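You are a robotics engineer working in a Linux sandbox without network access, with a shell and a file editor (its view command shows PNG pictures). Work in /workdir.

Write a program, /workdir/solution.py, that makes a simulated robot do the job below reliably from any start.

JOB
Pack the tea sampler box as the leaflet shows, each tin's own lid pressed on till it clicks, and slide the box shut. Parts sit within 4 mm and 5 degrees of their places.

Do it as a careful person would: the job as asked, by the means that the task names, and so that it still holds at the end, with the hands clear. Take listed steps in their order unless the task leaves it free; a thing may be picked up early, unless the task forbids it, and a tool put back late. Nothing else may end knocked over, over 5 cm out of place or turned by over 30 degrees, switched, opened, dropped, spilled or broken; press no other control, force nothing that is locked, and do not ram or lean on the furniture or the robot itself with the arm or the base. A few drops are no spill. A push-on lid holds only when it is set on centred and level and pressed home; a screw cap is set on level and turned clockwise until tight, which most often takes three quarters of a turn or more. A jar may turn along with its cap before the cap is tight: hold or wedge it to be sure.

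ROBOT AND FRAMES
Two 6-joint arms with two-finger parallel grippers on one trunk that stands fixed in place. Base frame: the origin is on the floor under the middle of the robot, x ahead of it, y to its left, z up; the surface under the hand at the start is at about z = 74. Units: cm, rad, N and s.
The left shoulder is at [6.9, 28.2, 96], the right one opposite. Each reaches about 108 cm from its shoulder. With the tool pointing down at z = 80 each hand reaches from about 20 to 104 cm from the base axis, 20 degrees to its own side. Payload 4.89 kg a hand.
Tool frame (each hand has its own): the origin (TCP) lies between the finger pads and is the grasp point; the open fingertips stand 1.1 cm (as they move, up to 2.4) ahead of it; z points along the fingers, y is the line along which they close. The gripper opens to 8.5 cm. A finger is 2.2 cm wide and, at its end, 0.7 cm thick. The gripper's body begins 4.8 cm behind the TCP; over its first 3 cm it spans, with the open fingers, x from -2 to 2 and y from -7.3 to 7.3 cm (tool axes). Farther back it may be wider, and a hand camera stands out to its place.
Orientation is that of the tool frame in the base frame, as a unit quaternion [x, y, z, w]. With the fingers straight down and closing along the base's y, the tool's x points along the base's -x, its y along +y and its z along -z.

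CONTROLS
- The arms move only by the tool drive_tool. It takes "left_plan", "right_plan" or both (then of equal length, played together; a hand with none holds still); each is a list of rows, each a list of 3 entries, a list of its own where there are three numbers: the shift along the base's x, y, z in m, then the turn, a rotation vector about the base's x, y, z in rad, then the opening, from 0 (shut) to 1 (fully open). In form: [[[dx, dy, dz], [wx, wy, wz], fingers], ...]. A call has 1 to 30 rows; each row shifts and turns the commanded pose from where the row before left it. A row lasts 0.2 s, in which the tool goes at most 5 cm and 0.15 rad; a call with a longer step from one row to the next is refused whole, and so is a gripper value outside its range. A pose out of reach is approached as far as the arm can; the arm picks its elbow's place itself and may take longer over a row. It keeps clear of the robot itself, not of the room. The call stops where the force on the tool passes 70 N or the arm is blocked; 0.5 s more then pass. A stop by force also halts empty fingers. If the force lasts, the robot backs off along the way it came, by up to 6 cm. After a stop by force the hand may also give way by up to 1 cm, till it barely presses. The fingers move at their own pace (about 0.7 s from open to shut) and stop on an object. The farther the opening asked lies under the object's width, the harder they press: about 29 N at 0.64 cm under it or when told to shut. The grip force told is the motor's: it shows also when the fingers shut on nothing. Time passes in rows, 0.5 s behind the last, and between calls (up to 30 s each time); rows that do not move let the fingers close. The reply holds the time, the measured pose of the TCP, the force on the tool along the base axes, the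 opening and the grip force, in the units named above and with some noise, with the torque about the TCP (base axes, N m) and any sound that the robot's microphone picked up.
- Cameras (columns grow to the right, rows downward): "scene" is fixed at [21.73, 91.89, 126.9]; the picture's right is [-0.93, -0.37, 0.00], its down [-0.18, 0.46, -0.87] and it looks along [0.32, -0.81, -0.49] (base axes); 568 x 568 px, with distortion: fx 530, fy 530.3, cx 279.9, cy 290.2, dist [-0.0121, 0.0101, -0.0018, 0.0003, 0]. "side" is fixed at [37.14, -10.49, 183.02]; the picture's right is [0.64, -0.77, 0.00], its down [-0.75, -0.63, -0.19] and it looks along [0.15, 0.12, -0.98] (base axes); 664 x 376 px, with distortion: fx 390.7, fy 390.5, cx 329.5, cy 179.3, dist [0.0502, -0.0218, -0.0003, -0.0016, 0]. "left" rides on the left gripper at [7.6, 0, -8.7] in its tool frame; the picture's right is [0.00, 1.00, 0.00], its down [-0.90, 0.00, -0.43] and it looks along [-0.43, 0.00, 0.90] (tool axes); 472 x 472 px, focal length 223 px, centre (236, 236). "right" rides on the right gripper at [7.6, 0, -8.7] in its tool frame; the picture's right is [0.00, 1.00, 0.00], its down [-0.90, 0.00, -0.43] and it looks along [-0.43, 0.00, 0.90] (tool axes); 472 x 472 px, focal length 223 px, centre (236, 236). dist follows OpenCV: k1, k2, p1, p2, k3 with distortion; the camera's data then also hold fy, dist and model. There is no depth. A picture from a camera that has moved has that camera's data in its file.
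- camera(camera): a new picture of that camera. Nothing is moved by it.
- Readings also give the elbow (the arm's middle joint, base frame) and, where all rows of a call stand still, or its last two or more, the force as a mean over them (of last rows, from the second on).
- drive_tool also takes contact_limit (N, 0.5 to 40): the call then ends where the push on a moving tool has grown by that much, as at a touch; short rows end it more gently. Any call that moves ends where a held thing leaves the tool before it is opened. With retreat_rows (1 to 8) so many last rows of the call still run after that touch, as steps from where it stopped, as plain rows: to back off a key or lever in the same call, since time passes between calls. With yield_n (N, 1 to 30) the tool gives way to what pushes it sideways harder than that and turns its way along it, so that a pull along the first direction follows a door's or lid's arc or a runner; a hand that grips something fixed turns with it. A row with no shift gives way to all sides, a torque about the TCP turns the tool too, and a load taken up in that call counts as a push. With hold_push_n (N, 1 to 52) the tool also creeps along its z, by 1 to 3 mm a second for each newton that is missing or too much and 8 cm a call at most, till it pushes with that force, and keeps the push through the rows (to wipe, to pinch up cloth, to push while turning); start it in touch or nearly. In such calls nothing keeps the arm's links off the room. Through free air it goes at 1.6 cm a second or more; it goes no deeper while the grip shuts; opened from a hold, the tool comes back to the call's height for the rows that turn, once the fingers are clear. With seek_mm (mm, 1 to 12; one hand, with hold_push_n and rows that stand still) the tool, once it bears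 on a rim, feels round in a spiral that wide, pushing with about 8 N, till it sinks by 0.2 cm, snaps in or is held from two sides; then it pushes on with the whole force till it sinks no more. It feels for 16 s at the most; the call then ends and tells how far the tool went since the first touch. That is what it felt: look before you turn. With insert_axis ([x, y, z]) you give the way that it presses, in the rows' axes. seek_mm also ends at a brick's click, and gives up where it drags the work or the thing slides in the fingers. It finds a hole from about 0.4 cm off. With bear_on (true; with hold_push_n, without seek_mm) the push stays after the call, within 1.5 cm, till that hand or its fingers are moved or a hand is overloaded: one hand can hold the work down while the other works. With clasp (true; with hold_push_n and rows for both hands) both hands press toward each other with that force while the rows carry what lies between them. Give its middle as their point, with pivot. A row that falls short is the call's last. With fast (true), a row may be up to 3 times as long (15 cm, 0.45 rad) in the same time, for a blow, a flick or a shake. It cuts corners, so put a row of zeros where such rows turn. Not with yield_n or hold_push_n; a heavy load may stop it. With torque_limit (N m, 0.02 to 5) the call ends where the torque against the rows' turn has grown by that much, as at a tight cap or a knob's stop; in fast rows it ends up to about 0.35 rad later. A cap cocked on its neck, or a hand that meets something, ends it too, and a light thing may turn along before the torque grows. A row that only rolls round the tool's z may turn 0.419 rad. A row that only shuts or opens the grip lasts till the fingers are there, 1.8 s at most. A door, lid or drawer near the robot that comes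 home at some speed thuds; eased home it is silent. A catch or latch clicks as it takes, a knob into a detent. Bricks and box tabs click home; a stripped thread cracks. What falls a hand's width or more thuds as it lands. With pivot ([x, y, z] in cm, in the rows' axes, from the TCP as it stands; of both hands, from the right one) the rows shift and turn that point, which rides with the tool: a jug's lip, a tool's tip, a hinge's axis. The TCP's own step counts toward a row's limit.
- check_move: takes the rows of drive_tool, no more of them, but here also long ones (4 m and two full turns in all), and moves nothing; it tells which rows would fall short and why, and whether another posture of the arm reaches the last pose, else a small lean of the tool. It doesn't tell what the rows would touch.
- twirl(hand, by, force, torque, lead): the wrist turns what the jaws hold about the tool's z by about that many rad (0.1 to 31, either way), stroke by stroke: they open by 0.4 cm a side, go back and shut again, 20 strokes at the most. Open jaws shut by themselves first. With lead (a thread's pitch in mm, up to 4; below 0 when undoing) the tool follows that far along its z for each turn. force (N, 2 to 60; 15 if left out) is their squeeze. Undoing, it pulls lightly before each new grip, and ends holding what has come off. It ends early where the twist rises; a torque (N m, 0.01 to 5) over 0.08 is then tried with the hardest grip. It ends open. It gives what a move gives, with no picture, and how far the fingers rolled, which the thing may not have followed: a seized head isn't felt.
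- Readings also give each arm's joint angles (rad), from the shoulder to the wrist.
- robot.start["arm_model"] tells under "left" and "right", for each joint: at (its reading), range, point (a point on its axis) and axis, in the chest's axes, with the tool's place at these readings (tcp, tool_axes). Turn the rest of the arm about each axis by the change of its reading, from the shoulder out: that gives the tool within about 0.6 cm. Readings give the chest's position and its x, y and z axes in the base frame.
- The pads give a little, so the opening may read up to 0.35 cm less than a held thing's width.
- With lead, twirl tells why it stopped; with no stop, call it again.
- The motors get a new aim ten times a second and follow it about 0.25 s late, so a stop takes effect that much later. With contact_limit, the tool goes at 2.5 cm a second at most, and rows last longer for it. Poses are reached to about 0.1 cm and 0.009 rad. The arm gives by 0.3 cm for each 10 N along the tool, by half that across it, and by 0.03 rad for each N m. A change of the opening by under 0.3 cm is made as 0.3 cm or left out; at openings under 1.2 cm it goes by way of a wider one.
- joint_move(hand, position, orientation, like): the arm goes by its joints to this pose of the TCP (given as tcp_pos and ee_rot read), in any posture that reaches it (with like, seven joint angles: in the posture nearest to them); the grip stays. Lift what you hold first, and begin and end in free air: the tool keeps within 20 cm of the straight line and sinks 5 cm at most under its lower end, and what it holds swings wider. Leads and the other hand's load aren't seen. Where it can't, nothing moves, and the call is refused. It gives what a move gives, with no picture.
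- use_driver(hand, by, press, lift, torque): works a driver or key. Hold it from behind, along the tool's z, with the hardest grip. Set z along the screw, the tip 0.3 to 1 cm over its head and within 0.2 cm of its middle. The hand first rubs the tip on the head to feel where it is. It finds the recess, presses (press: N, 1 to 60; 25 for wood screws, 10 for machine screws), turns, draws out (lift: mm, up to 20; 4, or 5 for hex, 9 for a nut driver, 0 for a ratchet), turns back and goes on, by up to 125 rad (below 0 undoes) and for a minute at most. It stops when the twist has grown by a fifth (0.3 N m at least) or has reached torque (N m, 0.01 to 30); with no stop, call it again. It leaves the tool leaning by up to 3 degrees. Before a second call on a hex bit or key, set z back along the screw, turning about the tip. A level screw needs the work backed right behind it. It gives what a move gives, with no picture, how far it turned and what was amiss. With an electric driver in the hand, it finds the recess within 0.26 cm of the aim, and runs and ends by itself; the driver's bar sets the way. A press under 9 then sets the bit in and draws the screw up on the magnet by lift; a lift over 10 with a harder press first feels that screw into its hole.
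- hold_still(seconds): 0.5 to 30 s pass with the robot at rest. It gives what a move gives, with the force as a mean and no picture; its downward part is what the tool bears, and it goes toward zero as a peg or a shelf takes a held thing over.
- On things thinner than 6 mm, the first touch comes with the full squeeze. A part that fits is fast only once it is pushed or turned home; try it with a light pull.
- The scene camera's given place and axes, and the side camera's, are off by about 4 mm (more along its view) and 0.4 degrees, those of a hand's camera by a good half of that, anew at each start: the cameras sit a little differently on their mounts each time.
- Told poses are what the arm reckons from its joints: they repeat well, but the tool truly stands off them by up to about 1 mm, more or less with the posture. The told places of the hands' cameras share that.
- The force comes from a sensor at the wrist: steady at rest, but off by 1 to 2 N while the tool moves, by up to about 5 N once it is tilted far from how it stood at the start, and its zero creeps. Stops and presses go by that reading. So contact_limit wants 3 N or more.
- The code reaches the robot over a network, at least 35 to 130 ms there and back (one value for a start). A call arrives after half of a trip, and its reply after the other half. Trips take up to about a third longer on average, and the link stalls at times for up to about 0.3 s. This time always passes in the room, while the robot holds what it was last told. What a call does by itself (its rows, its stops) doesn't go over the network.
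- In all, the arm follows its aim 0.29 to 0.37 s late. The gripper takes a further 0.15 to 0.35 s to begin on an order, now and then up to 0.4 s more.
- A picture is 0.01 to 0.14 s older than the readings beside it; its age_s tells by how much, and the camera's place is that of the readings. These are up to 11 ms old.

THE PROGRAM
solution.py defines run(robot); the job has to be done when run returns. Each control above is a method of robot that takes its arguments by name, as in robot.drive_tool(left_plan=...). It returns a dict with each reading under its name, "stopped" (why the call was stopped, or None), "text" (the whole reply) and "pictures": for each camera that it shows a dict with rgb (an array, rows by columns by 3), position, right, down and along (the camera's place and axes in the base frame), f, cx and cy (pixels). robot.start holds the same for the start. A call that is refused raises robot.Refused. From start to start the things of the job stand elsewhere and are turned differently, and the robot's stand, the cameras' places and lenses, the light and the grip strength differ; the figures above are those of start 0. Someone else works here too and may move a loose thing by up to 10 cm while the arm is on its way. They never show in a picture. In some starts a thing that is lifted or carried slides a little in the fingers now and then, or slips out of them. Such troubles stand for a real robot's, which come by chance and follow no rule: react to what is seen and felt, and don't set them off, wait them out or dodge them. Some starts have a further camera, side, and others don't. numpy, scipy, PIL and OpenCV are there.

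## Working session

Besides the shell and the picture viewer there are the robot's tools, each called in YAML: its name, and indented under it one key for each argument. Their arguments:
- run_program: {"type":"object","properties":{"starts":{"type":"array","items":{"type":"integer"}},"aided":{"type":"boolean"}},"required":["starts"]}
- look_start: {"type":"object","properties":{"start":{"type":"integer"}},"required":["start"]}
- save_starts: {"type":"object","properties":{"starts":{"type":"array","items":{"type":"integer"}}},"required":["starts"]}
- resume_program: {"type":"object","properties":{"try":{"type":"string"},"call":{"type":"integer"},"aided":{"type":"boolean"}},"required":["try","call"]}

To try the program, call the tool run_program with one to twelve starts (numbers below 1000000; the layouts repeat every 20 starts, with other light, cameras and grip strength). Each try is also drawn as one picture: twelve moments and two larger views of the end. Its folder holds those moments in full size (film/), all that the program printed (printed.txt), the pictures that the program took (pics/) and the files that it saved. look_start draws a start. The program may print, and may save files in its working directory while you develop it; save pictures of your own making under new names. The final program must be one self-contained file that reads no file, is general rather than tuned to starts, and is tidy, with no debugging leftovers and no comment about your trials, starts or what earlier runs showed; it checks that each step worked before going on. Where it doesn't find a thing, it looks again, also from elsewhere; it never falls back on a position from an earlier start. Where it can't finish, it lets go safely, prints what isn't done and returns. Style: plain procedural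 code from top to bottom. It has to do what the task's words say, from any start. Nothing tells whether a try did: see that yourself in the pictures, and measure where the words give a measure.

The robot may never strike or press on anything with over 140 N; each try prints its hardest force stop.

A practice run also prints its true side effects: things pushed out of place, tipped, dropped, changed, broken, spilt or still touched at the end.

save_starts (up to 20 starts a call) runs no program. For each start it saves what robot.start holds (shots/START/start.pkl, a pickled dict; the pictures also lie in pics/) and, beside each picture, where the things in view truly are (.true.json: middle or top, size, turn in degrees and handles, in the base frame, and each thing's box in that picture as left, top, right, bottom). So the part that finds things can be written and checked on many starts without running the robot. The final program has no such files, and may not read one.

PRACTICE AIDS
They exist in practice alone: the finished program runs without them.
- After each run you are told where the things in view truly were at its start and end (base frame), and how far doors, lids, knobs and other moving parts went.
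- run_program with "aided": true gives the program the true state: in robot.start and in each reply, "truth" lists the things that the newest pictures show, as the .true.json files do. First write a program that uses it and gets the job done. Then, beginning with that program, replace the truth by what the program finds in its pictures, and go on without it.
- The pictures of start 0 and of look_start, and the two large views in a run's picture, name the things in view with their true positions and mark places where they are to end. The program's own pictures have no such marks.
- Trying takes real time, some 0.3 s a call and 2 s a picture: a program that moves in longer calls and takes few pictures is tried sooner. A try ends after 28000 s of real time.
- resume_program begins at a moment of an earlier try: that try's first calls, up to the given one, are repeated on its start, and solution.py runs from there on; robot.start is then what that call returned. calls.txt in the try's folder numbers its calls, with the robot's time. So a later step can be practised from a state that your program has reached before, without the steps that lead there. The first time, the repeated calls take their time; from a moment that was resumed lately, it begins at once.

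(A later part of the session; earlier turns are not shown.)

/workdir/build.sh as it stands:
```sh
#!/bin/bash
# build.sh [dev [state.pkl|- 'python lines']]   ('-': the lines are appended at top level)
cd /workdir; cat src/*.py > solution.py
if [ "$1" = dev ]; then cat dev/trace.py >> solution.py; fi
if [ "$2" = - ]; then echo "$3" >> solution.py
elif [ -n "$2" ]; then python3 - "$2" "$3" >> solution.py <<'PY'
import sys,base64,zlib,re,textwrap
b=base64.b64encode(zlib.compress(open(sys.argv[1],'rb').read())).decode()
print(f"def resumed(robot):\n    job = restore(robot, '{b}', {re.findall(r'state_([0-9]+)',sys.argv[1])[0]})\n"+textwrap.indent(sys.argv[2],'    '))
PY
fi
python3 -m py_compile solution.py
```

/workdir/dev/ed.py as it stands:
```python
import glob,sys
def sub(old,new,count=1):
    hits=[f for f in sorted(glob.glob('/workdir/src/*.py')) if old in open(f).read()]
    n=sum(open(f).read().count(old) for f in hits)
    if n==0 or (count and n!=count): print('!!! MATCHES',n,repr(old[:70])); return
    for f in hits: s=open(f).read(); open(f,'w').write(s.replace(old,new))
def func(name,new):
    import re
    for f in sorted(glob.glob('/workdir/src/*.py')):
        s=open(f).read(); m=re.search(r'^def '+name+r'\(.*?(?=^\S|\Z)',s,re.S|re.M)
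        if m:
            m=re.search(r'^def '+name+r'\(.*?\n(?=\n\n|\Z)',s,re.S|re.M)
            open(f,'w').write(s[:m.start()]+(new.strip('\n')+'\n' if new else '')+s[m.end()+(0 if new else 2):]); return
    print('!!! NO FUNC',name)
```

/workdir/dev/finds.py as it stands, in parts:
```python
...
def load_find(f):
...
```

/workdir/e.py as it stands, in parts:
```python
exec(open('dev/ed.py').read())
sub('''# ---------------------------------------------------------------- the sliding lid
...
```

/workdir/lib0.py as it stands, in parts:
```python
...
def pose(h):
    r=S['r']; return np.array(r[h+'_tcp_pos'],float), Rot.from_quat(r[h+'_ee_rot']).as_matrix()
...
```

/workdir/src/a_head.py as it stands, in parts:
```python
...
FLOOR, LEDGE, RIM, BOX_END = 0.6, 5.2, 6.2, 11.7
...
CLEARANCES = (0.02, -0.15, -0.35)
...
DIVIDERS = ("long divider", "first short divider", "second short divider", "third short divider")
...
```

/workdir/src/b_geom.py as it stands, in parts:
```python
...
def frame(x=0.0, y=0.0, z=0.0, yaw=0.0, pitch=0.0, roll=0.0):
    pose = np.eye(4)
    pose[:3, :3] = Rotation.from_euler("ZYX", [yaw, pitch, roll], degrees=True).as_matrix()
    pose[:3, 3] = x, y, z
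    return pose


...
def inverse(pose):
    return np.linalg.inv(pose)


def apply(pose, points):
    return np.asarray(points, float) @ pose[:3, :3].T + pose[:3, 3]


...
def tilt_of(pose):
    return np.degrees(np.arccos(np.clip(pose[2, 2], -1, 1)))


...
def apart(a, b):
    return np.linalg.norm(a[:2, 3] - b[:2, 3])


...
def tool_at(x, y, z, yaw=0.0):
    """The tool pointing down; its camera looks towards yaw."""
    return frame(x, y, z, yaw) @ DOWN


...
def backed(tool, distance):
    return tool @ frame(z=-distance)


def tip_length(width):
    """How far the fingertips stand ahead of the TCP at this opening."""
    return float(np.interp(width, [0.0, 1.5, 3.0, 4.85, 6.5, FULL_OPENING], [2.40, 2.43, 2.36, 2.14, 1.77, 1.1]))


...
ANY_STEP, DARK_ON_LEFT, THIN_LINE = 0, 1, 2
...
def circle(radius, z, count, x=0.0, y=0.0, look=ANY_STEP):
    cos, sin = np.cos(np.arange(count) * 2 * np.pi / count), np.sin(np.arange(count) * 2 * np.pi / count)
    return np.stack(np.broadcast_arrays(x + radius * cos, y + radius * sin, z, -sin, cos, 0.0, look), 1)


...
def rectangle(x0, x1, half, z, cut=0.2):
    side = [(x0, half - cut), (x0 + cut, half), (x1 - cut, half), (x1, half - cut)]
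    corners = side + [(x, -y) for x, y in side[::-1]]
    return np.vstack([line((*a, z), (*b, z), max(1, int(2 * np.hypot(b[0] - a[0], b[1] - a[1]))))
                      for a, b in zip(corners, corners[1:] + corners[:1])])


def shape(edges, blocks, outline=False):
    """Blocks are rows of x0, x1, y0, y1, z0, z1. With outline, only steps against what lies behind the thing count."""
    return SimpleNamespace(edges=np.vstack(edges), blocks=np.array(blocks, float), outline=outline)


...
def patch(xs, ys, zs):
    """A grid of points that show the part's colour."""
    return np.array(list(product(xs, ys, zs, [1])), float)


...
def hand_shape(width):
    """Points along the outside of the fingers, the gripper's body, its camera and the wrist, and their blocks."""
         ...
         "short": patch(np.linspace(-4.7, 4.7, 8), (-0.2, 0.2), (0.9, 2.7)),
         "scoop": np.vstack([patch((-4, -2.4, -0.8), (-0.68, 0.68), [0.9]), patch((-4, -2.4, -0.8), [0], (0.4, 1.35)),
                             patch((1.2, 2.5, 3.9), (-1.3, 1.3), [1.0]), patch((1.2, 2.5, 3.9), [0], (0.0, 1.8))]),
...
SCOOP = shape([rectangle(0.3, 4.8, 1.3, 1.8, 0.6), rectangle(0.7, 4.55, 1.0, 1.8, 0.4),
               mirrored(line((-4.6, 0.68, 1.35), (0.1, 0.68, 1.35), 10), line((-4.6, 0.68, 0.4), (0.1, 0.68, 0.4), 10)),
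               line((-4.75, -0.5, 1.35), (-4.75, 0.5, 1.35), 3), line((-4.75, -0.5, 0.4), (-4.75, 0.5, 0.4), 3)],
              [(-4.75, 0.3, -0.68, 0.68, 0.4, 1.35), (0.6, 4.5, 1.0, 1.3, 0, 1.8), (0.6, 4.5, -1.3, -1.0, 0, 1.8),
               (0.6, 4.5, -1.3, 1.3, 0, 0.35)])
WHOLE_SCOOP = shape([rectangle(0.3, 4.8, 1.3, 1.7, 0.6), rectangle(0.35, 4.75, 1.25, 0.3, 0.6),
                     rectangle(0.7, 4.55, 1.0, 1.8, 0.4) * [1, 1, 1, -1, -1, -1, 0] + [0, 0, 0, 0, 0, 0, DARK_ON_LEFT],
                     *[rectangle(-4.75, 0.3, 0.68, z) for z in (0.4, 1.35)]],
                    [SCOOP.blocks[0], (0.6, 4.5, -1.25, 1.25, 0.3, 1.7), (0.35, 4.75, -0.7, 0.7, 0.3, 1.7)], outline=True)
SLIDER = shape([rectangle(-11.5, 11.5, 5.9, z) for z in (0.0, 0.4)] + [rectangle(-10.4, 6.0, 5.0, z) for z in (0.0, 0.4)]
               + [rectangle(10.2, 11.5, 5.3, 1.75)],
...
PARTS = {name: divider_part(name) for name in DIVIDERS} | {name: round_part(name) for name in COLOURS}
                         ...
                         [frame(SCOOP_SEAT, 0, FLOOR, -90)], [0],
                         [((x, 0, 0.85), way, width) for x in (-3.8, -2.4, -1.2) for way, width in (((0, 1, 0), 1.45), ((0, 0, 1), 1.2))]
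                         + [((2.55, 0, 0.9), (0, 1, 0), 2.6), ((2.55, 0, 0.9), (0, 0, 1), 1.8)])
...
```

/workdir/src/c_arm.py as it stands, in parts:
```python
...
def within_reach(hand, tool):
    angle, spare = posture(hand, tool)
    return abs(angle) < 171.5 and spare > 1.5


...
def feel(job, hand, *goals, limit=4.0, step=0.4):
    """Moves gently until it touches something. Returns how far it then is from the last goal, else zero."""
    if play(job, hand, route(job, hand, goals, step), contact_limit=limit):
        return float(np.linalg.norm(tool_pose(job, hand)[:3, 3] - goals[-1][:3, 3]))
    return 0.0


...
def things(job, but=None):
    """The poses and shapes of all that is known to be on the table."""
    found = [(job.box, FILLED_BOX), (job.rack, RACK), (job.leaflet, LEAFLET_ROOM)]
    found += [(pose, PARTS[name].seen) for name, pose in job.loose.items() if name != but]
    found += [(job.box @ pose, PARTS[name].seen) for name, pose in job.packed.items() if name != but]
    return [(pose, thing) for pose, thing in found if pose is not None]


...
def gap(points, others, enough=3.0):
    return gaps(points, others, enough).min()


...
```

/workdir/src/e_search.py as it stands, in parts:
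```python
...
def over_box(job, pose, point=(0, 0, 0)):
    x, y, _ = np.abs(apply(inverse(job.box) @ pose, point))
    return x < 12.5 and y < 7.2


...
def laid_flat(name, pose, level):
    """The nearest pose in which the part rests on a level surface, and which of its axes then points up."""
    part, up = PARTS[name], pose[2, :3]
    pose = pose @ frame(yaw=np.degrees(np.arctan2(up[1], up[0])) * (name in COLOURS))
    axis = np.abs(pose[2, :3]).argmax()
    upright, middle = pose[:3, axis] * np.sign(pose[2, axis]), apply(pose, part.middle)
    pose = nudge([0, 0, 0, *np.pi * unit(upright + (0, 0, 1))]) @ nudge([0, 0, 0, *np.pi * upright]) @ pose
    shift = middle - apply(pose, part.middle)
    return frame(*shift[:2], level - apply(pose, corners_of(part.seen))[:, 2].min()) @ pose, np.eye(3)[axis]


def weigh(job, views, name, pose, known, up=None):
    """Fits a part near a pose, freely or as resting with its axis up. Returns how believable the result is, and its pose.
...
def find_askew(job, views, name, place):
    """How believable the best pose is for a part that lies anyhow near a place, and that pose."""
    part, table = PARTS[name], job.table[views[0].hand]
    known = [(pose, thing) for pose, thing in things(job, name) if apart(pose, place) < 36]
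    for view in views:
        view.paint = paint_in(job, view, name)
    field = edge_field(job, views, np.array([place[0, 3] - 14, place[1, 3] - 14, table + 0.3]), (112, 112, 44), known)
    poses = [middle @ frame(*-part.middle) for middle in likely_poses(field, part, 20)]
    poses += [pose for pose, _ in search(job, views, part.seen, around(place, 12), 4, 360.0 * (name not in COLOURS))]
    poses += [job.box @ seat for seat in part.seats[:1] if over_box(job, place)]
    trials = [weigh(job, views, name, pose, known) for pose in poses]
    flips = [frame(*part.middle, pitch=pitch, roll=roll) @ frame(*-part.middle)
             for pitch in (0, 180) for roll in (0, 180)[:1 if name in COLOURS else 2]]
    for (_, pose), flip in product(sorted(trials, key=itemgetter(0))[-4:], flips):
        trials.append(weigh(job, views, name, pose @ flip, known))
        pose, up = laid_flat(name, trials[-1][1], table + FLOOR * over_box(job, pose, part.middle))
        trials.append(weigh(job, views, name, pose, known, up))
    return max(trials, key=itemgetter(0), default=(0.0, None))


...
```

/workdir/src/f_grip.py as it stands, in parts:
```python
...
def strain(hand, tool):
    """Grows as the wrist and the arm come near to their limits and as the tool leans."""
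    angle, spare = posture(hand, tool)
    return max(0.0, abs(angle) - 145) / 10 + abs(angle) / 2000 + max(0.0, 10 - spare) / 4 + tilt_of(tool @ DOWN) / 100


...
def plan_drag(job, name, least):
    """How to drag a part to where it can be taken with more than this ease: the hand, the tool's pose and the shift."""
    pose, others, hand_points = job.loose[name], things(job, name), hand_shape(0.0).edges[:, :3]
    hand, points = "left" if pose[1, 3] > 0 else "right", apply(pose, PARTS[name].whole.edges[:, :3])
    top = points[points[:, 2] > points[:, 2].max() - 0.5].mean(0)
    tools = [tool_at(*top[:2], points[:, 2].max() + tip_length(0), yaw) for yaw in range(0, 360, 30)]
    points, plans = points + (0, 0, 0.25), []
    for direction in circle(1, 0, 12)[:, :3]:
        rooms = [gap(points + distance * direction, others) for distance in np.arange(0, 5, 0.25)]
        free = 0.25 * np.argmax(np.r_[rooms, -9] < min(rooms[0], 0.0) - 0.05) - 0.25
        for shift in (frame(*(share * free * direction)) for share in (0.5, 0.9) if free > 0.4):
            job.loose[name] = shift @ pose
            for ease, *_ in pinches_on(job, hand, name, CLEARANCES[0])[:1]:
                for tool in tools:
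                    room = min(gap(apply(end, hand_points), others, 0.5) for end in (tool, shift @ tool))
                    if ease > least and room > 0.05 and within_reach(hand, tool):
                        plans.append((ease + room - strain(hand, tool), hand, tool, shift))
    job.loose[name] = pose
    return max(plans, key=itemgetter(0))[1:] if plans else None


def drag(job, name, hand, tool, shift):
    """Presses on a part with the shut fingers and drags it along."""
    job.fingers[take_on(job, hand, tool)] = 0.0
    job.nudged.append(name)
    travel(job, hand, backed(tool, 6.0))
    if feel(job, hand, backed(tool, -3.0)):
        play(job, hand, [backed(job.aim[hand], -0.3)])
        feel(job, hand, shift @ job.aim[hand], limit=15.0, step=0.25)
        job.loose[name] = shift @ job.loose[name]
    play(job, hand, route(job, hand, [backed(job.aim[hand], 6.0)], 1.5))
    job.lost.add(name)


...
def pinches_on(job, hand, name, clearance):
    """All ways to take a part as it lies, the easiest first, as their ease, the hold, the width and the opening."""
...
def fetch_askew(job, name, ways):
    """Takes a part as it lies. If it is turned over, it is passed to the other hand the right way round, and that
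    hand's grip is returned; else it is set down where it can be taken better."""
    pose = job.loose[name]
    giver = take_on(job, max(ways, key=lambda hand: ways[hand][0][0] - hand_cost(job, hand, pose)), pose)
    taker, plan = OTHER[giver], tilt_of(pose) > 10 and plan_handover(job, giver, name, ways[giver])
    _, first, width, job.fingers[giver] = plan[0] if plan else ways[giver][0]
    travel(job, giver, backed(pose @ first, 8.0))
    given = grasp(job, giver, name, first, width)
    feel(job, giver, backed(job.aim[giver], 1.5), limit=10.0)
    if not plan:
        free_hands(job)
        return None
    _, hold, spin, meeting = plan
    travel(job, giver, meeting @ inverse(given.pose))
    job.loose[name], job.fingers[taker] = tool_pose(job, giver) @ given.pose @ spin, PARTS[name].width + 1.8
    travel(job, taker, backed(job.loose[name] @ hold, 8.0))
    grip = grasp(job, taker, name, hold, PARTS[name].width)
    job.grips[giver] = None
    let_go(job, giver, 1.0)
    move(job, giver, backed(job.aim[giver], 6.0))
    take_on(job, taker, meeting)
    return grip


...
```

View /workdir/v/a.png

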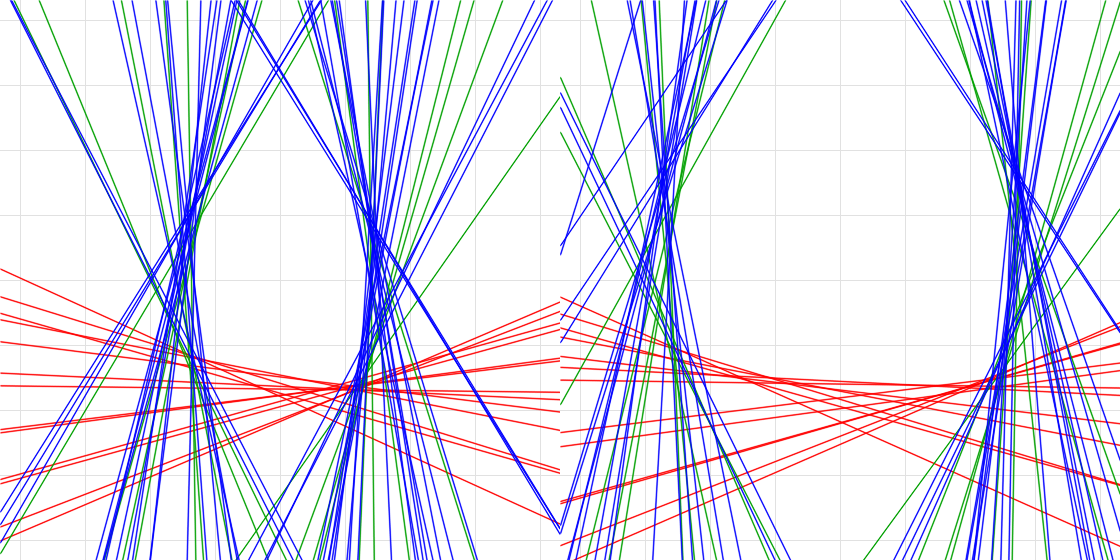

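```bash
cd /workdir && python3 - <<'E'
exec(open('dev/ed.py').read())
sub('''WHOLE_SCOOP = shape([rectangle(0.3, 4.8, 1.3, 1.7, 0.6), rectangle(0.35, 4.75, 1.25, 0.3, 0.6),
                     rectangle(0.7, 4.55, 1.0, 1.8, 0.4) * [1, 1, 1, -1, -1, -1, 0] + [0, 0, 0, 0, 0, 0, DARK_ON_LEFT],
                     *[rectangle(-4.75, 0.3, 0.68, z) for z in (0.4, 1.35)]],
                    [SCOOP.blocks[0], (0.6, 4.5, -1.25, 1.25, 0.3, 1.7), (0.35, 4.75, -0.7, 0.7, 0.3, 1.7)], outline=True)
''','''WHOLE_SCOOP = shape([rectangle(0.3, 4.8, 1.28, z, 0.6) for z in (0.38, 1.76)] + [rectangle(0.7, 4.4, 0.8, 0.05, 0.3)]
                    + [rectangle(0.7, 4.55, 1.0, 1.8, 0.4) * [1, 1, 1, -1, -1, -1, 0] + [0, 0, 0, 0, 0, 0, DARK_ON_LEFT]]
                    + [rectangle(-4.75, 0.3, y, z) for y, z in ((0.4, 0.05), (0.68, 0.32), (0.68, 1.28), (0.4, 1.5))],
                    [(-4.75, 0.3, -0.68, 0.68, 0.32, 1.28), (-4.75, 0.7, -0.4, 0.4, 0.05, 1.5), (0.6, 4.5, -1.28, 1.28, 0.38, 1.76),
                     (0.3, 4.8, -0.7, 0.7, 0.38, 1.76), (0.7, 4.4, -0.8, 0.8, 0.05, 0.5)], outline=True)
''')
sub("[(-4.75, 0.3, -0.68, 0.68, 0.4, 1.35), (0.6, 4.5, 1.0, 1.3, 0, 1.8), (0.6, 4.5, -1.3, -1.0, 0, 1.8),\n               (0.6, 4.5, -1.3, 1.3, 0, 0.35)])",
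    "[(-4.75, 0.3, -0.68, 0.68, 0.4, 1.35), (-4.6, 0.3, -0.3, 0.3, 0, 1.5), (0.6, 4.5, 1.0, 1.3, 0, 1.8),\n               (0.6, 4.5, -1.3, -1.0, 0, 1.8), (0.6, 4.5, -1.3, 1.3, 0, 0.35)])")
sub("[((x, 0, 0.85), way, width) for x in (-3.8, -2.4, -1.2) for way, width in (((0, 1, 0), 1.45), ((0, 0, 1), 1.2))]","[((x, 0, 0.78), way, 1.45) for x in (-3.8, -2.4, -1.2) for way in ((0, 1, 0), (0, 0, 1))]")
sub("patch((-4, -2.4, -0.8), [0], (0.4, 1.35))","patch((-4, -2.4, -0.8), [0], (0.05, 1.5))")
E
cat > dev/scoops.py <<'E'
exec(open('/workdir/dev/finds.py').read())
from multiprocessing import Pool
fs=['054_start201/find_548','054_start201/find_573','054_start201/find_713','054_start201/find_1209','056_start201/find_548','056_start201/find_784','014_start42/find_722','014_start45/find_722','019_start51/find_558','024_start66/find_491','024_start66/find_575','043_start53/find_592','043_start56/find_792','043_start58/find_558','043_start59/find_549']
def go(f):
    job,views,name,place,t=load_find(f'/workdir/runs/{f}.pkl'); s,p=find_askew(job,views,name,place)
    return f"{f} {s:.2f} d{(apply(p,PARTS[name].middle)-t['centre']).round(2)} tilt {tilt_of(p):.0f}/{t['tilt']} z{p[:3,2].round(2)} x{p[:3,0].round(2)} yaw {t['yaw']}"
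with Pool(2) as p: print('\n'.join(p.map(go,fs)))
E
python3 dev/scoops.py
```

```text
054_start201/find_548 0.32 d[-0.06  0.05  0.26] tilt 90/90 z[-0.24  0.97 -0.  ] x[-0.97 -0.24  0.  ] yaw 14.0
054_start201/find_573 0.28 d[ 0.04 -0.    0.22] tilt 159/90 z[-0.14  0.33 -0.93] x[-0.96 -0.27  0.05] yaw 14.0
054_start201/find_713 0.33 d[0.11 0.1  0.23] tilt 90/90 z[-0.23  0.97 -0.  ] x[-0.97 -0.23  0.  ] yaw 14.0
054_start201/find_1209 0.37 d[0.01 0.04 0.36] tilt 91/90 z[-0.26  0.97 -0.02] x[-0.96 -0.26  0.1 ] yaw 14.0
056_start201/find_548 0.39 d[-0.    0.06  0.32] tilt 91/90 z[-0.25  0.97 -0.02] x[-0.96 -0.25  0.11] yaw 14.0
056_start201/find_784 0.30 d[-0.06  0.02  0.23] tilt 90/90 z[-0.24  0.97 -0.  ] x[-0.97 -0.24  0.  ] yaw 14.0
014_start42/find_722 0.37 d[-0.15  0.11  0.  ] tilt 180/178 z[-0. -0. -1.] x[-0.95 -0.3   0.  ] yaw 108.0
014_start45/find_722 0.51 d[ 0.   -0.01  0.  ] tilt 0/0 z[-0.  0.  1.] x[ 0.39 -0.92  0.  ] yaw 23.0
019_start51/find_558 0.48 d[ 0.01 -0.11  0.04] tilt 0/0 z[-0. -0.  1.] x[0.68 0.74 0.  ] yaw 137.0
024_start66/find_491 0.34 d[-0.03 -0.1   0.16] tilt 98/90 z[-0.15  0.98 -0.14] x[-0.98 -0.14  0.12] yaw 6.0
024_start66/find_575 0.35 d[-0.05  0.    0.16] tilt 92/90 z[-0.14  0.99 -0.03] x[-0.98 -0.14  0.12] yaw 7.0
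043_start53/find_592 0.41 d[-0.01  0.09  0.09] tilt 1/0 z[-0.02  0.01  1.  ] x[-1.    0.01 -0.02] yaw -91.0
043_start56/find_792 0.37 d[-0.01  0.19  0.08] tilt 41/41 z[-0.05 -0.66  0.75] x[-0.56  0.64  0.52] yaw -154.0
043_start58/find_558 0.49 d[0.05 0.01 0.02] tilt 0/0 z[0. 0. 1.] x[ 0.9  -0.44  0.  ] yaw 64.0
043_start59/find_549 0.48 d[ 0.1  -0.16 -0.01] tilt 0/0 z[ 0. -0.  1.] x[-1.  -0.1  0. ] yaw -84.0
```

```bash
cd /workdir && python3 - <<'E'
exec(open('dev/ed.py').read())
sub('''    upright, middle = pose[:3, axis] * np.sign(pose[2, axis]), apply(pose, part.middle)
''','''    faces = ConvexHull(part.whole.edges[:, :3] - part.middle).equations
    underside = faces[np.argmax(faces[:, axis] * np.sign(pose[2, axis]) / faces[:, 3]), :3]
    upright, middle = -pose[:3, :3] @ underside, apply(pose, part.middle)
''')
E
python3 - <<'E'
exec(open('/workdir/dev/off.py').read())
for n in ('scoop','sliding lid','mint tin','mint cap',DIVIDERS[0],DIVIDERS[1]):
    print(n,[(lambda p:(round(tilt_of(p),1),round(float(np.degrees(np.arcsin(p[2,0]))),1),round(float(apply(p,PARTS[n].middle)[2]),2)))(laid_flat(n,frame(0,0,0,20,pi,ro),0)[0]) for pi,ro in ((0,5),(0,175),(3,80),(3,-80),(80,0),(-80,0))])
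E
python3 dev/scoops.py
```

```text
scoop [(np.float64(0.0), -0.0, 0.9), (np.float64(176.8), 3.2, 0.87), (np.float64(90.0), 6.3, 1.23), (np.float64(90.0), 6.3, 1.23), (np.float64(90.0), nan, 4.5), (np.float64(90.0), 80.2, 4.8)]
sliding lid [(np.float64(0.0), -0.0, 0.2), (np.float64(176.4), 3.6, 0.91), (np.float64(90.0), 0.0, 5.9), (np.float64(90.0), -0.0, 5.9), (np.float64(90.0), nan, 11.5), (np.float64(90.0), nan, 11.5)]
mint tin [(np.float64(0.0), 0.0, 1.55), (np.float64(180.0), 0.0, 2.3), (np.float64(90.0), 83.6, 2.29), (np.float64(90.0), 83.6, 2.29), (np.float64(90.0), 83.6, 2.29), (np.float64(90.0), 83.6, 2.29)]
mint cap [(np.float64(0.0), 0.0, 0.6), (np.float64(180.0), 0.0, 0.52), (np.float64(90.0), 85.5, 2.4), (np.float64(90.0), 85.5, 2.4), (np.float64(90.0), 85.5, 2.4), (np.float64(90.0), 85.5, 2.4)]
long divider [(np.float64(0.0), -0.0, 1.8), (np.float64(180.0), 0.0, 1.8), (np.float64(90.0), 0.0, 0.2), (np.float64(90.0), -0.0, 0.2), (np.float64(90.0), nan, 9.15), (np.float64(90.0), nan, 9.15)]
first short divider [(np.float64(0.0), -0.0, 1.8), (np.float64(180.0), 0.0, 1.8), (np.float64(90.0), 0.0, 0.2), (np.float64(90.0), -0.0, 0.2), (np.float64(90.0), nan, 5.55), (np.float64(90.0), nan, 5.55)]
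054_start201/find_548 0.39 d[-0.04  0.06  0.23] tilt 90/90 z[-0.25  0.97  0.  ] x[-0.96 -0.25  0.11] yaw 14.0
054_start201/find_573 0.31 d[0.34 0.16 0.21] tilt 90/90 z[-0.24  0.97  0.01] x[-0.96 -0.24  0.11] yaw 14.0
054_start201/find_713 0.32 d[-0.94 -0.19  0.42] tilt 89/90 z[-0.25  0.97  0.02] x[-0.96 -0.25  0.09] yaw 14.0
054_start201/find_1209 0.37 d[0.01 0.04 0.36] tilt 91/90 z[-0.26  0.97 -0.02] x[-0.96 -0.26  0.1 ] yaw 14.0
056_start201/find_548 0.39 d[-0.01  0.07  0.23] tilt 90/90 z[-0.25  0.97 -0.  ] x[-0.96 -0.25  0.11] yaw 14.0
056_start201/find_784 0.36 d[-0.04  0.05  0.23] tilt 90/90 z[-0.25  0.97  0.  ] x[-0.96 -0.25  0.11] yaw 14.0
014_start42/find_722 0.38 d[-0.11  0.12 -0.01] tilt 177/178 z[-0.05 -0.02 -1.  ] x[-0.95 -0.31  0.05] yaw 108.0
014_start45/find_722 0.51 d[ 0.   -0.01  0.  ] tilt 0/0 z[-0.  0.  1.] x[ 0.39 -0.92  0.  ] yaw 23.0
019_start51/find_558 0.48 d[ 0.01 -0.11  0.04] tilt 0/0 z[-0. -0.  1.] x[0.68 0.74 0.  ] yaw 137.0
024_start66/find_491 0.37 d[-0.06 -0.03  0.07] tilt 90/90 z[-0.12  0.99 -0.  ] x[-0.99 -0.12  0.11] yaw 6.0
024_start66/find_575 0.38 d[-0.03  0.02  0.04] tilt 90/90 z[-0.14  0.99  0.  ] x[-0.98 -0.14  0.11] yaw 7.0
043_start53/find_592 0.41 d[-0.01  0.09  0.09] tilt 1/0 z[-0.02  0.01  1.  ] x[-1.    0.01 -0.02] yaw -91.0
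043_start56/find_792 0.37 d[-0.01  0.19  0.08] tilt 41/41 z[-0.05 -0.66  0.75] x[-0.56  0.64  0.52] yaw -154.0
043_start58/find_558 0.49 d[0.05 0.01 0.02] tilt 0/0 z[0. 0. 1.] x[ 0.9  -0.44  0.  ] yaw 64.0
043_start59/find_549 0.48 d[ 0.1  -0.16 -0.01] tilt 0/0 z[ 0. -0.  1.] x[-1.  -0.1  0. ] yaw -84.0<stdin>:3: RuntimeWarning: invalid value encountered in arcsin
```

```bash
cd /workdir && python3 - <<'E'
exec(open('dev/ed.py').read())
sub('''    top = points[points[:, 2] > points[:, 2].max() - 0.5].mean(0)
    tools = [tool_at(*top[:2], points[:, 2].max() + tip_length(0), yaw) for yaw in range(0, 360, 30)]
''','''    x, y, _ = points[points[:, 2] > points[:, 2].max() - 0.5].mean(0)
    tools = [backed(tool_at(x, y, points[:, 2].max(), yaw) @ frame(roll=lean), tip_length(0))
             for yaw, lean in product(range(0, 360, 30), (0, -14, 14))]
''')
sub('''                    room = min(gap(apply(end, hand_points), others, 0.5) for end in (tool, shift @ tool))
                    if ease > least and room > 0.05 and within_reach(hand, tool):
''','''                    room = min(gap(apply(end, hand_points), others, 0.8) for end in (tool, shift @ tool))
                    if ease > least and room > 0.1 and within_reach(hand, tool):
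''')
sub('''    if feel(job, hand, backed(tool, -3.0)):
        play''','''    if 0 < feel(job, hand, backed(tool, -2.0)) < 3.0:
        play''')
E
./build.sh dev runs/054_start201/state_498.pkl 'DEV.most=DEV.calls+400; job.lost.add("scoop"); pack(job,"scoop"); print("\n".join(l[:150] for l in DEV.log if "refind" not in l and "survey" not in l and "TRUE long" not in l))'
```

```text
(no output)
```

resume_program:
  try: "054_start201"
  call: 498
  aided: true

```text
start 201: the program ran to its end; ended at 1458 s after 400 calls; force stops 0; side effects: none; picture: runs/057_start201/film.png
truly, at the start (base frame, cm): sampler box middle [73.3, -10.3, 77.1], turned -14.0 degrees; long divider middle [66.0, -30.6, 76.4], turned -75.0 degrees; short divider middle [54.4, -33.6, 76.4], turned -75.0 degrees; short divider middle [58.3, -32.6, 76.4], turned -75.0 degrees; short divider middle [62.1, -31.5, 76.4], turned -75.0 degrees; rooibos tin middle [78.6, 4.5, 75.9], turned -28.0 degrees; mint tin middle [71.1, 37.4, 75.9], turned 148.0 degrees; hibiscus tin middle [68.6, 5.1, 75.9], turned 153.0 degrees; blue pea tin middle [93.9, 21.8, 75.9], turned 131.0 degrees; fennel tin middle [61.7, 26.0, 75.9], turned -144.0 degrees; cacao tin middle [83.5, 16.7, 75.9], turned -36.0 degrees; caddy scoop middle [81.0, -29.1, 74.9], turned -94.0 degrees; sliding lid middle [50.3, -8.0, 74.9], turned -85.0 degrees; rooibos lid middle [49.9, 24.6, 74.6], turned 159.0 degrees; mint lid middle [75.9, 23.3, 74.6], turned -90.0 degrees; hibiscus lid middle [46.1, 15.1, 74.6], turned -159.0 degrees
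truly, at the end (base frame, cm): sampler box middle [73.2, -10.1, 77.1], turned -73.0 degrees; long divider middle [72.7, -8.5, 76.4], turned -73.0 degrees; short divider middle [75.1, -16.1, 76.4], turned 17.0 degrees; short divider middle [73.3, -10.6, 76.4], turned 17.0 degrees; short divider middle [71.6, -5.0, 76.4], turned 17.0 degrees; rooibos tin middle [73.5, -1.5, 76.5], turned -147.0 degrees; mint tin middle [75.2, -7.0, 76.5], turned -10.0 degrees; hibiscus tin middle [77.1, -12.4, 76.5], turned 80.0 degrees; fennel tin middle [69.8, -8.6, 76.5], turned -127.0 degrees; cacao tin middle [71.5, -14.3, 76.5], turned -18.0 degrees; caddy scoop middle [77.8, -22.5, 75.2], turned 14.0 degrees; sliding lid middle [50.3, -8.0, 74.9], turned -85.0 degrees; rooibos lid middle [73.5, -1.5, 78.2], turned -142.0 degrees; mint lid middle [75.2, -7.0, 78.2], turned -74.0 degrees; hibiscus lid middle [77.1, -12.4, 78.2], turned -141.0 degrees; blue pea lid middle [68.0, -3.1, 78.2], turned -159.0 degrees
Trying again: the fingers cannot get at the scoop.
Trying again: the fingers cannot get at the scoop.
Trying again: the fingers missed the scoop.
Trying again: the fingers cannot get at the scoop.
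Trying again: the fingers cannot get at the scoop.
^^^^^
KeyboardInterrupt: too many calls

calls 899 clock 1457.8
off:
```

```bash
cd /workdir && cut -c1-170 runs/057_start201/log.txt | grep -v "refind_box\|survey\|  box \[\|TRUE" | head -30; cat > /tmp/t.py <<'E'
exec(open('/workdir/dev/finds.py').read())
job,views,name,place,t=load_find('/workdir/runs/057_start201/find_548.pkl'); s,pose=find_askew(job,views,name,place); job.loose[name]=pose
print(s, apply(inverse(job.box)@pose,PARTS[name].middle), tilt_of(pose))
pickle.dump(job,open('/tmp/job.pkl','wb'))
others, hand_points = things(job, name), hand_shape(0.0).edges[:, :3]
hand, points = "left" if pose[1, 3] > 0 else "right", apply(pose, PARTS[name].whole.edges[:, :3])
x, y, _ = points[points[:, 2] > points[:, 2].max() - 0.5].mean(0)
tools = [backed(tool_at(x, y, points[:, 2].max(), yaw) @ frame(roll=lean), tip_length(0)) for yaw, lean in product(range(0, 360, 30), (0, -14, 14))]
print(apply(inverse(job.box),(x,y,points[:,2].max())), np.array([gap(apply(t,hand_points),others,.8) for t in tools]).round(2))
points=points+(0,0,.25)
for direction in circle(1, 0, 12)[:, :3]:
    rooms = [gap(points + distance * direction, others) for distance in np.arange(0, 5, 0.25)]
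    free = 0.25 * np.argmax(np.r_[rooms, -9] < min(rooms[0], 0.0) - 0.05) - 0.25
    out=[]
    for shift in (frame(*(share * free * direction)) for share in (0.5, 0.9) if free > 0.4):
        job.loose[name] = shift @ pose
        out.append([round(p[0],2) for p in pinches_on(job, hand, name, CLEARANCES[0])[:1]])
    print((job.box[:3,:3].T@direction).round(2),free,out)
E
python3 /tmp/t.py
```

```text
#498 t=802 pack ['scoop']
#498 t=802 relocate ['scoop']
  #548 found 12s 0.40 base[ 77.75 -22.43  75.42] box[13.16  0.76  1.3 ] tilt 90 yaw -165
  drag 3s None
  #548 TROUBLE in fetch: the fingers cannot get at the scoop
#548 t=865 relocate ['scoop']
  #598 found 13s 0.32 base[ 77.12 -22.59  75.61] box[13.13  0.1   1.48] tilt 91 yaw -165
  #623 found 12s 0.38 base[ 77.76 -22.41  75.44] box[13.14  0.79  1.31] tilt 90 yaw -165
  drag 3s None
  #623 TROUBLE in fetch: the fingers cannot get at the scoop
#623 t=987 relocate ['scoop']
  #673 found 13s 0.40 base[ 77.8  -22.42  75.42] box[13.15  0.81  1.3 ] tilt 90 yaw -166
  drag 3s None
  pinches 1 0s best -1.59 w1.45
#673 t=1066 fetch_askew ['scoop']
  check right_plan every row is in reach
  check left_plan every row is in reach
  handover 7s ease -1.59 w1.45 pinch at [-4.28  1.97  0.78] z [ 0.24 -0.97  0.  ] meet [54.08 15.36 84.1 ]
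  #680 r lim 6.0 box[13.64  7.15  7.84] F[ 1.6 -1.5  1.6] w2.48 row 8 (right hand): TOUCH 
  #681 TROUBLE in fetch_askew: the fingers missed the scoop
#681 t=1097 relocate ['scoop']
  #731 found 13s 0.40 base[ 77.75 -22.44  75.53] box[13.18  0.76  1.41] tilt 91 yaw -165
  drag 3s None
  #731 TROUBLE in fetch: the fingers cannot get at the scoop
#731 t=1160 relocate ['scoop']
  #781 found 13s 0.30 base[ 76.89 -22.68  75.67] box[13.16 -0.14  1.54] tilt 93 yaw -166
  #806 found 12s 0.28 base[ 77.86 -22.6   75.57] box[13.36  0.81  1.45] tilt 166 yaw -166
  drag 3s None
  #813 TROUBLE in fetch: the fingers cannot get at the scoop
#813 t=1315 relocate ['scoop']
0.29643906772804307 [13.114 -0.358  1.567] 91.44770900344152
[12.662 -3.235  3.229] [-0.39 -0.31 -0.4  -0.4  -0.28 -0.4  -0.36 -0.34 -0.39 -0.28 -0.28 -0.39 -0.26 -0.33 -0.25 -0.39 -0.4  -0.32 -0.39 -0.4  -0.31 -0.4  -0.4  -0.28 -0.36 -0.39 -0.34 -0.28 -0.39 -0.28 -0.26 -0.25 -0.33
 -0.39 -0.32 -0.4 ]
[0.3  0.96 0.  ] 4.75 [[], [np.float64(0.21)]]
[-0.22  0.98  0.  ] 1.5 [[], []]
[-0.68  0.73  0.  ] 0.5 [[], []]
[-0.96  0.3   0.  ] 0.25 []
[-0.98 -0.22  0.  ] 0.25 []
[-0.73 -0.68  0.  ] 0.25 []
[-0.3  -0.96  0.  ] 1.0 [[], []]
[ 0.22 -0.98  0.  ] 4.75 [[], [np.float64(0.57)]]
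[ 0.68 -0.73  0.  ] 4.75 [[np.float64(0.72)], [np.float64(1.57)]]
[ 0.96 -0.3   0.  ] 4.75 [[np.float64(1.21)], [np.float64(1.92)]]
[0.98 0.22 0.  ] 4.75 [[np.float64(1.22)], [np.float64(1.99)]]
[0.73 0.68 0.  ] 4.75 [[np.float64(0.65)], [np.float64(1.64)]]
```

```bash
cd /workdir && python3 - <<'E'
exec(open('dev/ed.py').read())
sub('''    tools = [backed(tool_at(x, y, points[:, 2].max(), yaw) @ frame(roll=lean), tip_length(0))
             for yaw, lean in product(range(0, 360, 30), (0, -14, 14))]
''','''    tools = [tool_at(x, y, points[:, 2].max() + tip_length(0), yaw) @ frame(aside)
             for aside, yaw in product((0.0, 0.7), range(0, 360, 30))]
''')
sub("plans.append((ease + room - strain(hand, tool), hand, tool, shift))","plans.append((ease + room - strain(hand, tool) - apart(tool, frame(x, y)) / 4, hand, tool, shift))")
sub('''    for (_, pose), flip in product(sorted(trials, key=itemgetter(0))[-4:], flips):
        trials.append(weigh(job, views, name, pose @ flip, known))
        pose, up = laid_flat(name, trials[-1][1], table + FLOOR * over_box(job, pose, part.middle))
        trials.append(weigh(job, views, name, pose, known, up))
''','''    for changes, count in ((flips, 4), ([frame(x) for x in (-1.0, -0.5, 0.5, 1.0)], 2)):
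        for (_, pose), change in product(sorted(trials, key=itemgetter(0))[-count:], changes):
            trials.append(weigh(job, views, name, pose @ change, known))
            pose, up = laid_flat(name, trials[-1][1], table + FLOOR * over_box(job, pose, part.middle))
            trials.append(weigh(job, views, name, pose, known, up))
''')
E
sed -i "s#'056_start201/find_784',#'056_start201/find_784','057_start201/find_548','057_start201/find_598','057_start201/find_781','057_start201/find_806',#; s#'014_start45/find_722',.*\]#'024_start66/find_491']#" dev/scoops.py; python3 dev/scoops.py
./build.sh dev runs/054_start201/state_498.pkl 'DEV.most=DEV.calls+400; job.lost.add("scoop"); pack(job,"scoop"); print("\n".join(l[:150] for l in DEV.log if "refind" not in l and "survey" not in l and "TRUE long" not in l))'
```

```text
054_start201/find_548 0.40 d[-0.03  0.06  0.23] tilt 90/90 z[-0.25  0.97  0.  ] x[-0.96 -0.25  0.11] yaw 14.0
054_start201/find_573 0.35 d[-0.02  0.07  0.21] tilt 90/90 z[-0.25  0.97 -0.  ] x[-0.96 -0.24  0.11] yaw 14.0
054_start201/find_713 0.40 d[-0.03  0.05  0.32] tilt 89/90 z[-0.25  0.97  0.01] x[-0.96 -0.25  0.09] yaw 14.0
054_start201/find_1209 0.37 d[-0.17 -0.    0.39] tilt 91/90 z[-0.26  0.97 -0.02] x[-0.96 -0.25  0.1 ] yaw 14.0
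056_start201/find_548 0.39 d[-0.01  0.07  0.23] tilt 90/90 z[-0.25  0.97 -0.  ] x[-0.96 -0.25  0.11] yaw 14.0
056_start201/find_784 0.37 d[-0.03  0.04  0.25] tilt 90/90 z[-0.25  0.97  0.  ] x[-0.96 -0.25  0.11] yaw 14.0
057_start201/find_548 0.40 d[-0.05  0.07  0.22] tilt 90/90 z[-0.25  0.97 -0.  ] x[-0.96 -0.25  0.11] yaw 14.0
057_start201/find_598 0.41 d[-0.05  0.06  0.23] tilt 90/90 z[-0.25  0.97 -0.  ] x[-0.96 -0.25  0.11] yaw 14.0
057_start201/find_781 0.39 d[-0.01  0.09  0.24] tilt 90/90 z[-0.25  0.97 -0.  ] x[-0.96 -0.25  0.11] yaw 14.0
057_start201/find_806 0.28 d[0.16 0.02 0.19] tilt 153/90 z[-0.16  0.43 -0.89] x[-0.96 -0.28  0.03] yaw 14.0
014_start42/find_722 0.38 d[-0.11  0.12 -0.01] tilt 177/178 z[-0.05 -0.02 -1.  ] x[-0.95 -0.31  0.05] yaw 108.0
024_start66/find_491 0.38 d[-0.03 -0.03  0.08] tilt 90/90 z[-0.12  0.99 -0.  ] x[-0.99 -0.12  0.11] yaw 6.0
```

resume_program:
  try: "054_start201"
  call: 498
  aided: true

```text
start 201: the program ran to its end; ended at 1132 s after 203 calls; force stops 0; side effects: none; picture: runs/058_start201/film.png
truly, at the start (base frame, cm): sampler box middle [73.3, -10.3, 77.1], turned -14.0 degrees; long divider middle [66.0, -30.6, 76.4], turned -75.0 degrees; short divider middle [54.4, -33.6, 76.4], turned -75.0 degrees; short divider middle [58.3, -32.6, 76.4], turned -75.0 degrees; short divider middle [62.1, -31.5, 76.4], turned -75.0 degrees; rooibos tin middle [78.6, 4.5, 75.9], turned -28.0 degrees; mint tin middle [71.1, 37.4, 75.9], turned 148.0 degrees; hibiscus tin middle [68.6, 5.1, 75.9], turned 153.0 degrees; blue pea tin middle [93.9, 21.8, 75.9], turned 131.0 degrees; fennel tin middle [61.7, 26.0, 75.9], turned -144.0 degrees; cacao tin middle [83.5, 16.7, 75.9], turned -36.0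 degrees; caddy scoop middle [81.0, -29.1, 74.9], turned -94.0 degrees; sliding lid middle [50.3, -8.0, 74.9], turned -85.0 degrees; rooibos lid middle [49.9, 24.6, 74.6], turned 159.0 degrees; mint lid middle [75.9, 23.3, 74.6], turned -90.0 degrees; hibiscus lid middle [46.1, 15.1, 74.6], turned -159.0 degrees
truly, at the end (base frame, cm): sampler box middle [73.2, -10.1, 77.1], turned -73.0 degrees; long divider middle [72.7, -8.5, 76.4], turned -73.0 degrees; short divider middle [75.1, -16.2, 76.4], turned 17.0 degrees; short divider middle [73.3, -10.6, 76.4], turned 17.0 degrees; short divider middle [71.6, -5.1, 76.4], turned 17.0 degrees; rooibos tin middle [73.5, -1.5, 76.5], turned -147.0 degrees; mint tin middle [75.2, -7.0, 76.5], turned -10.0 degrees; hibiscus tin middle [77.1, -12.4, 76.5], turned 80.0 degrees; fennel tin middle [69.8, -8.6, 76.5], turned -127.0 degrees; caddy scoop middle [76.0, -19.0, 75.5], turned -72.0 degrees; sliding lid middle [50.3, -8.0, 74.9], turned -85.0 degrees; rooibos lid middle [73.5, -1.5, 78.2], turned -142.0 degrees; mint lid middle [75.2, -7.0, 78.2], turned -74.0 degrees; hibiscus lid middle [77.1, -12.4, 78.2], turned -141.0 degrees; blue pea lid middle [68.0, -3.1, 78.2], turned -159.0 degrees; fennel lid middle [69.8, -8.6, 78.2], turned 44.0 degrees
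Trying again: the fingers missed the scoop.
#498 t=802 pack ['scoop']
#498 t=802 relocate ['scoop']
  #505 TRUE fennel lid (-0.03 0.09 z4.2 t0)
  #508 TRUE cacao lid (0.12 0.05 z4.2 t0)
  #515 TRUE blue pea tin (-0.01 -0.03 z2.5 t0)
  box [ 73.15 -10.02  73.97] -72.9 lost set()
  #548 found 14s 0.40 base[ 77.75 -22.43  75.44] box[13.15  0.77  1.31] tilt 90 yaw -165
  drag 3s right at box[13.41 -1.93  5.42] by box[4.17 0.95 0.  ]
  #550 r lim 4.0 box[13.39 -1.94  4.96] F[0.6 1.3 0.9] w0.0 row 19 (right hand): TOUCH 
  #552 r lim 15.0 box[17.55 -1.01  4.95] F[-0.9  2.7  5.7] w0.0  
#553 t=895 relocate ['scoop']
  box [ 73.16 -10.03  73.97] -72.9 lost set()
  #603 found 14s 0.45 base[ 79.86 -26.07  75.43] box[17.27  1.69  1.3 ] tilt 90 yaw -165
  pinches 52 0s best 1.99 w1.8
#603 t=957 fetch_askew ['scoop']
  check right_plan every row is in reach
  check left_plan every row is in reach
  handover 4s ease 1.48 w1.45 pinch at [-3.58  2.02  0.78] z [-0.11 -0.99 -0.  ] meet [54.08 15.36 84.1 ]
  #608 r lim 6.0 box[17.66  5.35  5.1 ] F[-0.4  0.   0.8] w2.92  
  #611 r lim 5.0 box[17.67  5.43  3.05] F[1. 0. 1.] w2.92  
  #612 r fingers 0.65 -> 1.6 grip 36.8
  #613 r lim 10.0 box[17.66  5.42  4.56] F[ 1.1  0.6 -0.1] w1.6  
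  #616 l lim 6.0 box[-34.51 -12.63  13.56] F[0.1 1.5 1.4] w2.16  
  #619 l lim 5.0 box[-33.41 -12.86  12.5 ] F[0.  1.3 0.9] w2.16 row 5 (left hand): TOUCH 
  #620 TROUBLE in fetch_askew: the fingers missed the scoop
  #623 r lim 4.0 box[-29.59  -8.73   2.81] F[ 0.7 -0.8  0.2] w1.6 row 5 (right hand): TOUCH 
#625 t=1016 relocate ['scoop']
  box [ 73.17 -10.04  73.97] -72.9 lost set()
  #678 found 11s 0.48 base[51.97 15.77 74.92] box[-31.04 -12.37   0.95] tilt 0 yaw -160
  #681 spot SCOOP 0.87 [-0.04 -0.02  0.    0.    0.   -0.22]
  #682 r lim 6.0 box[-32.   -15.03   5.53] F[ 0.6  0.4 -0.6] w0.89  
  #686 r lim 5.0 box[-32.14 -14.89   3.54] F[ 0.3 -0.7 -0.2] w0.89  
  #687 r fingers -0.45 -> 0.29 grip 37.3
  #690 measure_grip SCOOP 0.81 [-0.01 -0.01  0.02 -0.01 -0.03 -0.  ]
  #690 measure_grip SCOOP 0.81 [-0.02 -0.    0.    0.   -0.    0.  ]
  #693 r lim 4.0 box[ 8.41 -2.45  4.17] F[ 0.2  0.2 -0.3] w0.29  
  #698 TRUE caddy scoop (0.13 0.08 z1.5 t0 y1)
  #701 look_over SCOOP 0.87 [-0.09  0.04 -0.04 -0.15  0.04  0.44]
calls 701 clock 1131.9
off:
```

```bash
cd /workdir && python3 - <<'E'
exec(open('dev/ed.py').read())
sub("[((x, 0, 0.78), way, 1.45) for x in (-3.8, -2.4, -1.2) for way in ((0, 1, 0), (0, 0, 1))]","[((x, 0, 0.8), way, 1.55) for x in (-3.8, -2.4, -1.2) for way in ((0, 1, 0), (0, 0, 1))]")
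sub("(0.68, 1.28), (0.4, 1.5))","(0.68, 1.3), (0.4, 1.56))")
sub("(-4.75, 0.3, -0.68, 0.68, 0.32, 1.28), (-4.75, 0.7, -0.4, 0.4, 0.05, 1.5)","(-4.75, 0.3, -0.68, 0.68, 0.32, 1.3), (-4.75, 0.7, -0.4, 0.4, 0.05, 1.56)")
sub("(-4.6, 0.3, -0.3, 0.3, 0, 1.5)","(-4.6, 0.3, -0.3, 0.3, 0, 1.6)")
sub("PARTS[name].width + 1.8\n","PARTS[name].width + (1.0 if name == \"scoop\" else 1.8)\n")
E
grep -n "width + (1.0" src/*.py; ./build.sh dev runs/058_start201/state_603.pkl 'DEV.most=DEV.calls+200; pack(job,"scoop"); print("\n".join(l[:150] for l in DEV.log if "refind" not in l and "survey" not in l and "TRUE long" not in l))'
```

```text
src/f_grip.py:230:    job.loose[name], job.fingers[taker] = tool_pose(job, giver) @ given.pose @ spin, PARTS[name].width + (1.0 if name == "scoop" else 1.8)
```

resume_program:
  try: "058_start201"
  call: 105
  aided: true

```text
start 201: the program ran to its end; ended at 301 s after 83 calls; force stops 0; side effects: none; picture: runs/059_start201/film.png
truly, at the start (base frame, cm): sampler box middle [73.3, -10.3, 77.1], turned -14.0 degrees; long divider middle [66.0, -30.6, 76.4], turned -75.0 degrees; short divider middle [54.4, -33.6, 76.4], turned -75.0 degrees; short divider middle [58.3, -32.6, 76.4], turned -75.0 degrees; short divider middle [62.1, -31.5, 76.4], turned -75.0 degrees; rooibos tin middle [78.6, 4.5, 75.9], turned -28.0 degrees; mint tin middle [71.1, 37.4, 75.9], turned 148.0 degrees; hibiscus tin middle [68.6, 5.1, 75.9], turned 153.0 degrees; blue pea tin middle [93.9, 21.8, 75.9], turned 131.0 degrees; fennel tin middle [61.7, 26.0, 75.9], turned -144.0 degrees; cacao tin middle [83.5, 16.7, 75.9], turned -36.0 degrees; caddy scoop middle [81.0, -29.1, 74.9], turned -94.0 degrees; sliding lid middle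 [50.3, -8.0, 74.9], turned -85.0 degrees; rooibos lid middle [49.9, 24.6, 74.6], turned 159.0 degrees; mint lid middle [75.9, 23.3, 74.6], turned -90.0 degrees; hibiscus lid middle [46.1, 15.1, 74.6], turned -159.0 degrees
truly, at the end (base frame, cm): sampler box middle [72.4, -10.3, 77.1], turned -71.0 degrees; long divider middle [71.8, -8.7, 76.4], turned -71.0 degrees; short divider middle [54.4, -33.6, 76.4], turned -75.0 degrees; short divider middle [58.3, -32.6, 76.4], turned -75.0 degrees; short divider middle [70.9, -5.9, 78.2], turned 12.0 degrees; rooibos tin middle [78.6, 4.5, 75.9], turned -28.0 degrees; mint tin middle [71.1, 37.4, 75.9], turned 148.0 degrees; hibiscus tin middle [68.6, 5.1, 75.9], turned 153.0 degrees; blue pea tin middle [93.9, 21.8, 75.9], turned 131.0 degrees; fennel tin middle [61.7, 26.0, 75.9], turned -144.0 degrees; cacao tin middle [83.5, 16.7, 75.9], turned -36.0 degrees; caddy scoop middle [75.4, -19.1, 75.5], turned -71.0 degrees; sliding lid middle [50.3, -8.0, 74.9], turned -85.0 degrees; rooibos lid middle [49.9, 24.6, 74.6], turned 159.0 degrees; mint lid middle [75.9, 23.3, 74.6], turned -90.0 degrees; hibiscus lid middle [46.1, 15.1, 74.6], turned -159.0 degrees
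Trying again: the fingers missed the scoop.
#603 t=165 pack ['scoop']
  pinches 52 0s best 1.99 w1.8
#603 t=165 fetch_askew ['scoop']
  check right_plan every row is in reach
  check left_plan every row is in reach
  handover 3s ease 1.51 w1.55 pinch at [-3.58  2.02  0.8 ] z [-0.11 -0.99 -0.  ] meet [54.08 15.36 84.1 ]
  #610 r lim 6.0 box[17.55  5.45  4.99] F[-0.1 -0.7  0.1] w3.04  
  #612 r lim 5.0 box[17.57  5.46  2.96] F[ 0.6 -0.2 -0.6] w3.04  
  #615 TROUBLE in fetch_askew: the fingers missed the scoop
#615 t=191 relocate ['scoop']
  box [ 72.39 -10.18  73.97] -71.0 lost set()
  #665 found 14s 0.51 base[ 80.99 -29.03  75.06] box[20.57  2.02  0.93] tilt 0 yaw 176
  #667 spot SCOOP 0.89 [ 0.02 -0.    0.    0.    0.    0.58]
  #668 r lim 6.0 box[18.52 -0.02  5.49] F[-0.5 -0.1 -0.5] w0.96  
  #672 r lim 5.0 box[18.56  0.    3.43] F[ 0.   0.7 -0.2] w0.96  
  #673 r fingers -0.45 -> 0.29 grip 37.3
  #676 measure_grip SCOOP 0.75 [-0.07 -0.01  0.02 -0.   -0.16 -0.  ]
  #676 measure_grip SCOOP 0.75 [-0.09  0.    0.    0.    0.   -0.  ]
  #678 r lim 4.0 box[ 8.43 -2.62  4.25] F[ 0.2 -0.2 -0.4] w0.29  
  #683 TRUE caddy scoop (0.10 -0.03 z1.5 t0 y0)
  #686 look_over SCOOP 0.89 [ 0.02  0.1  -0.08 -0.06 -0.07 -0.11]
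calls 686 clock 301.4
off: sho5.3 0.65
```

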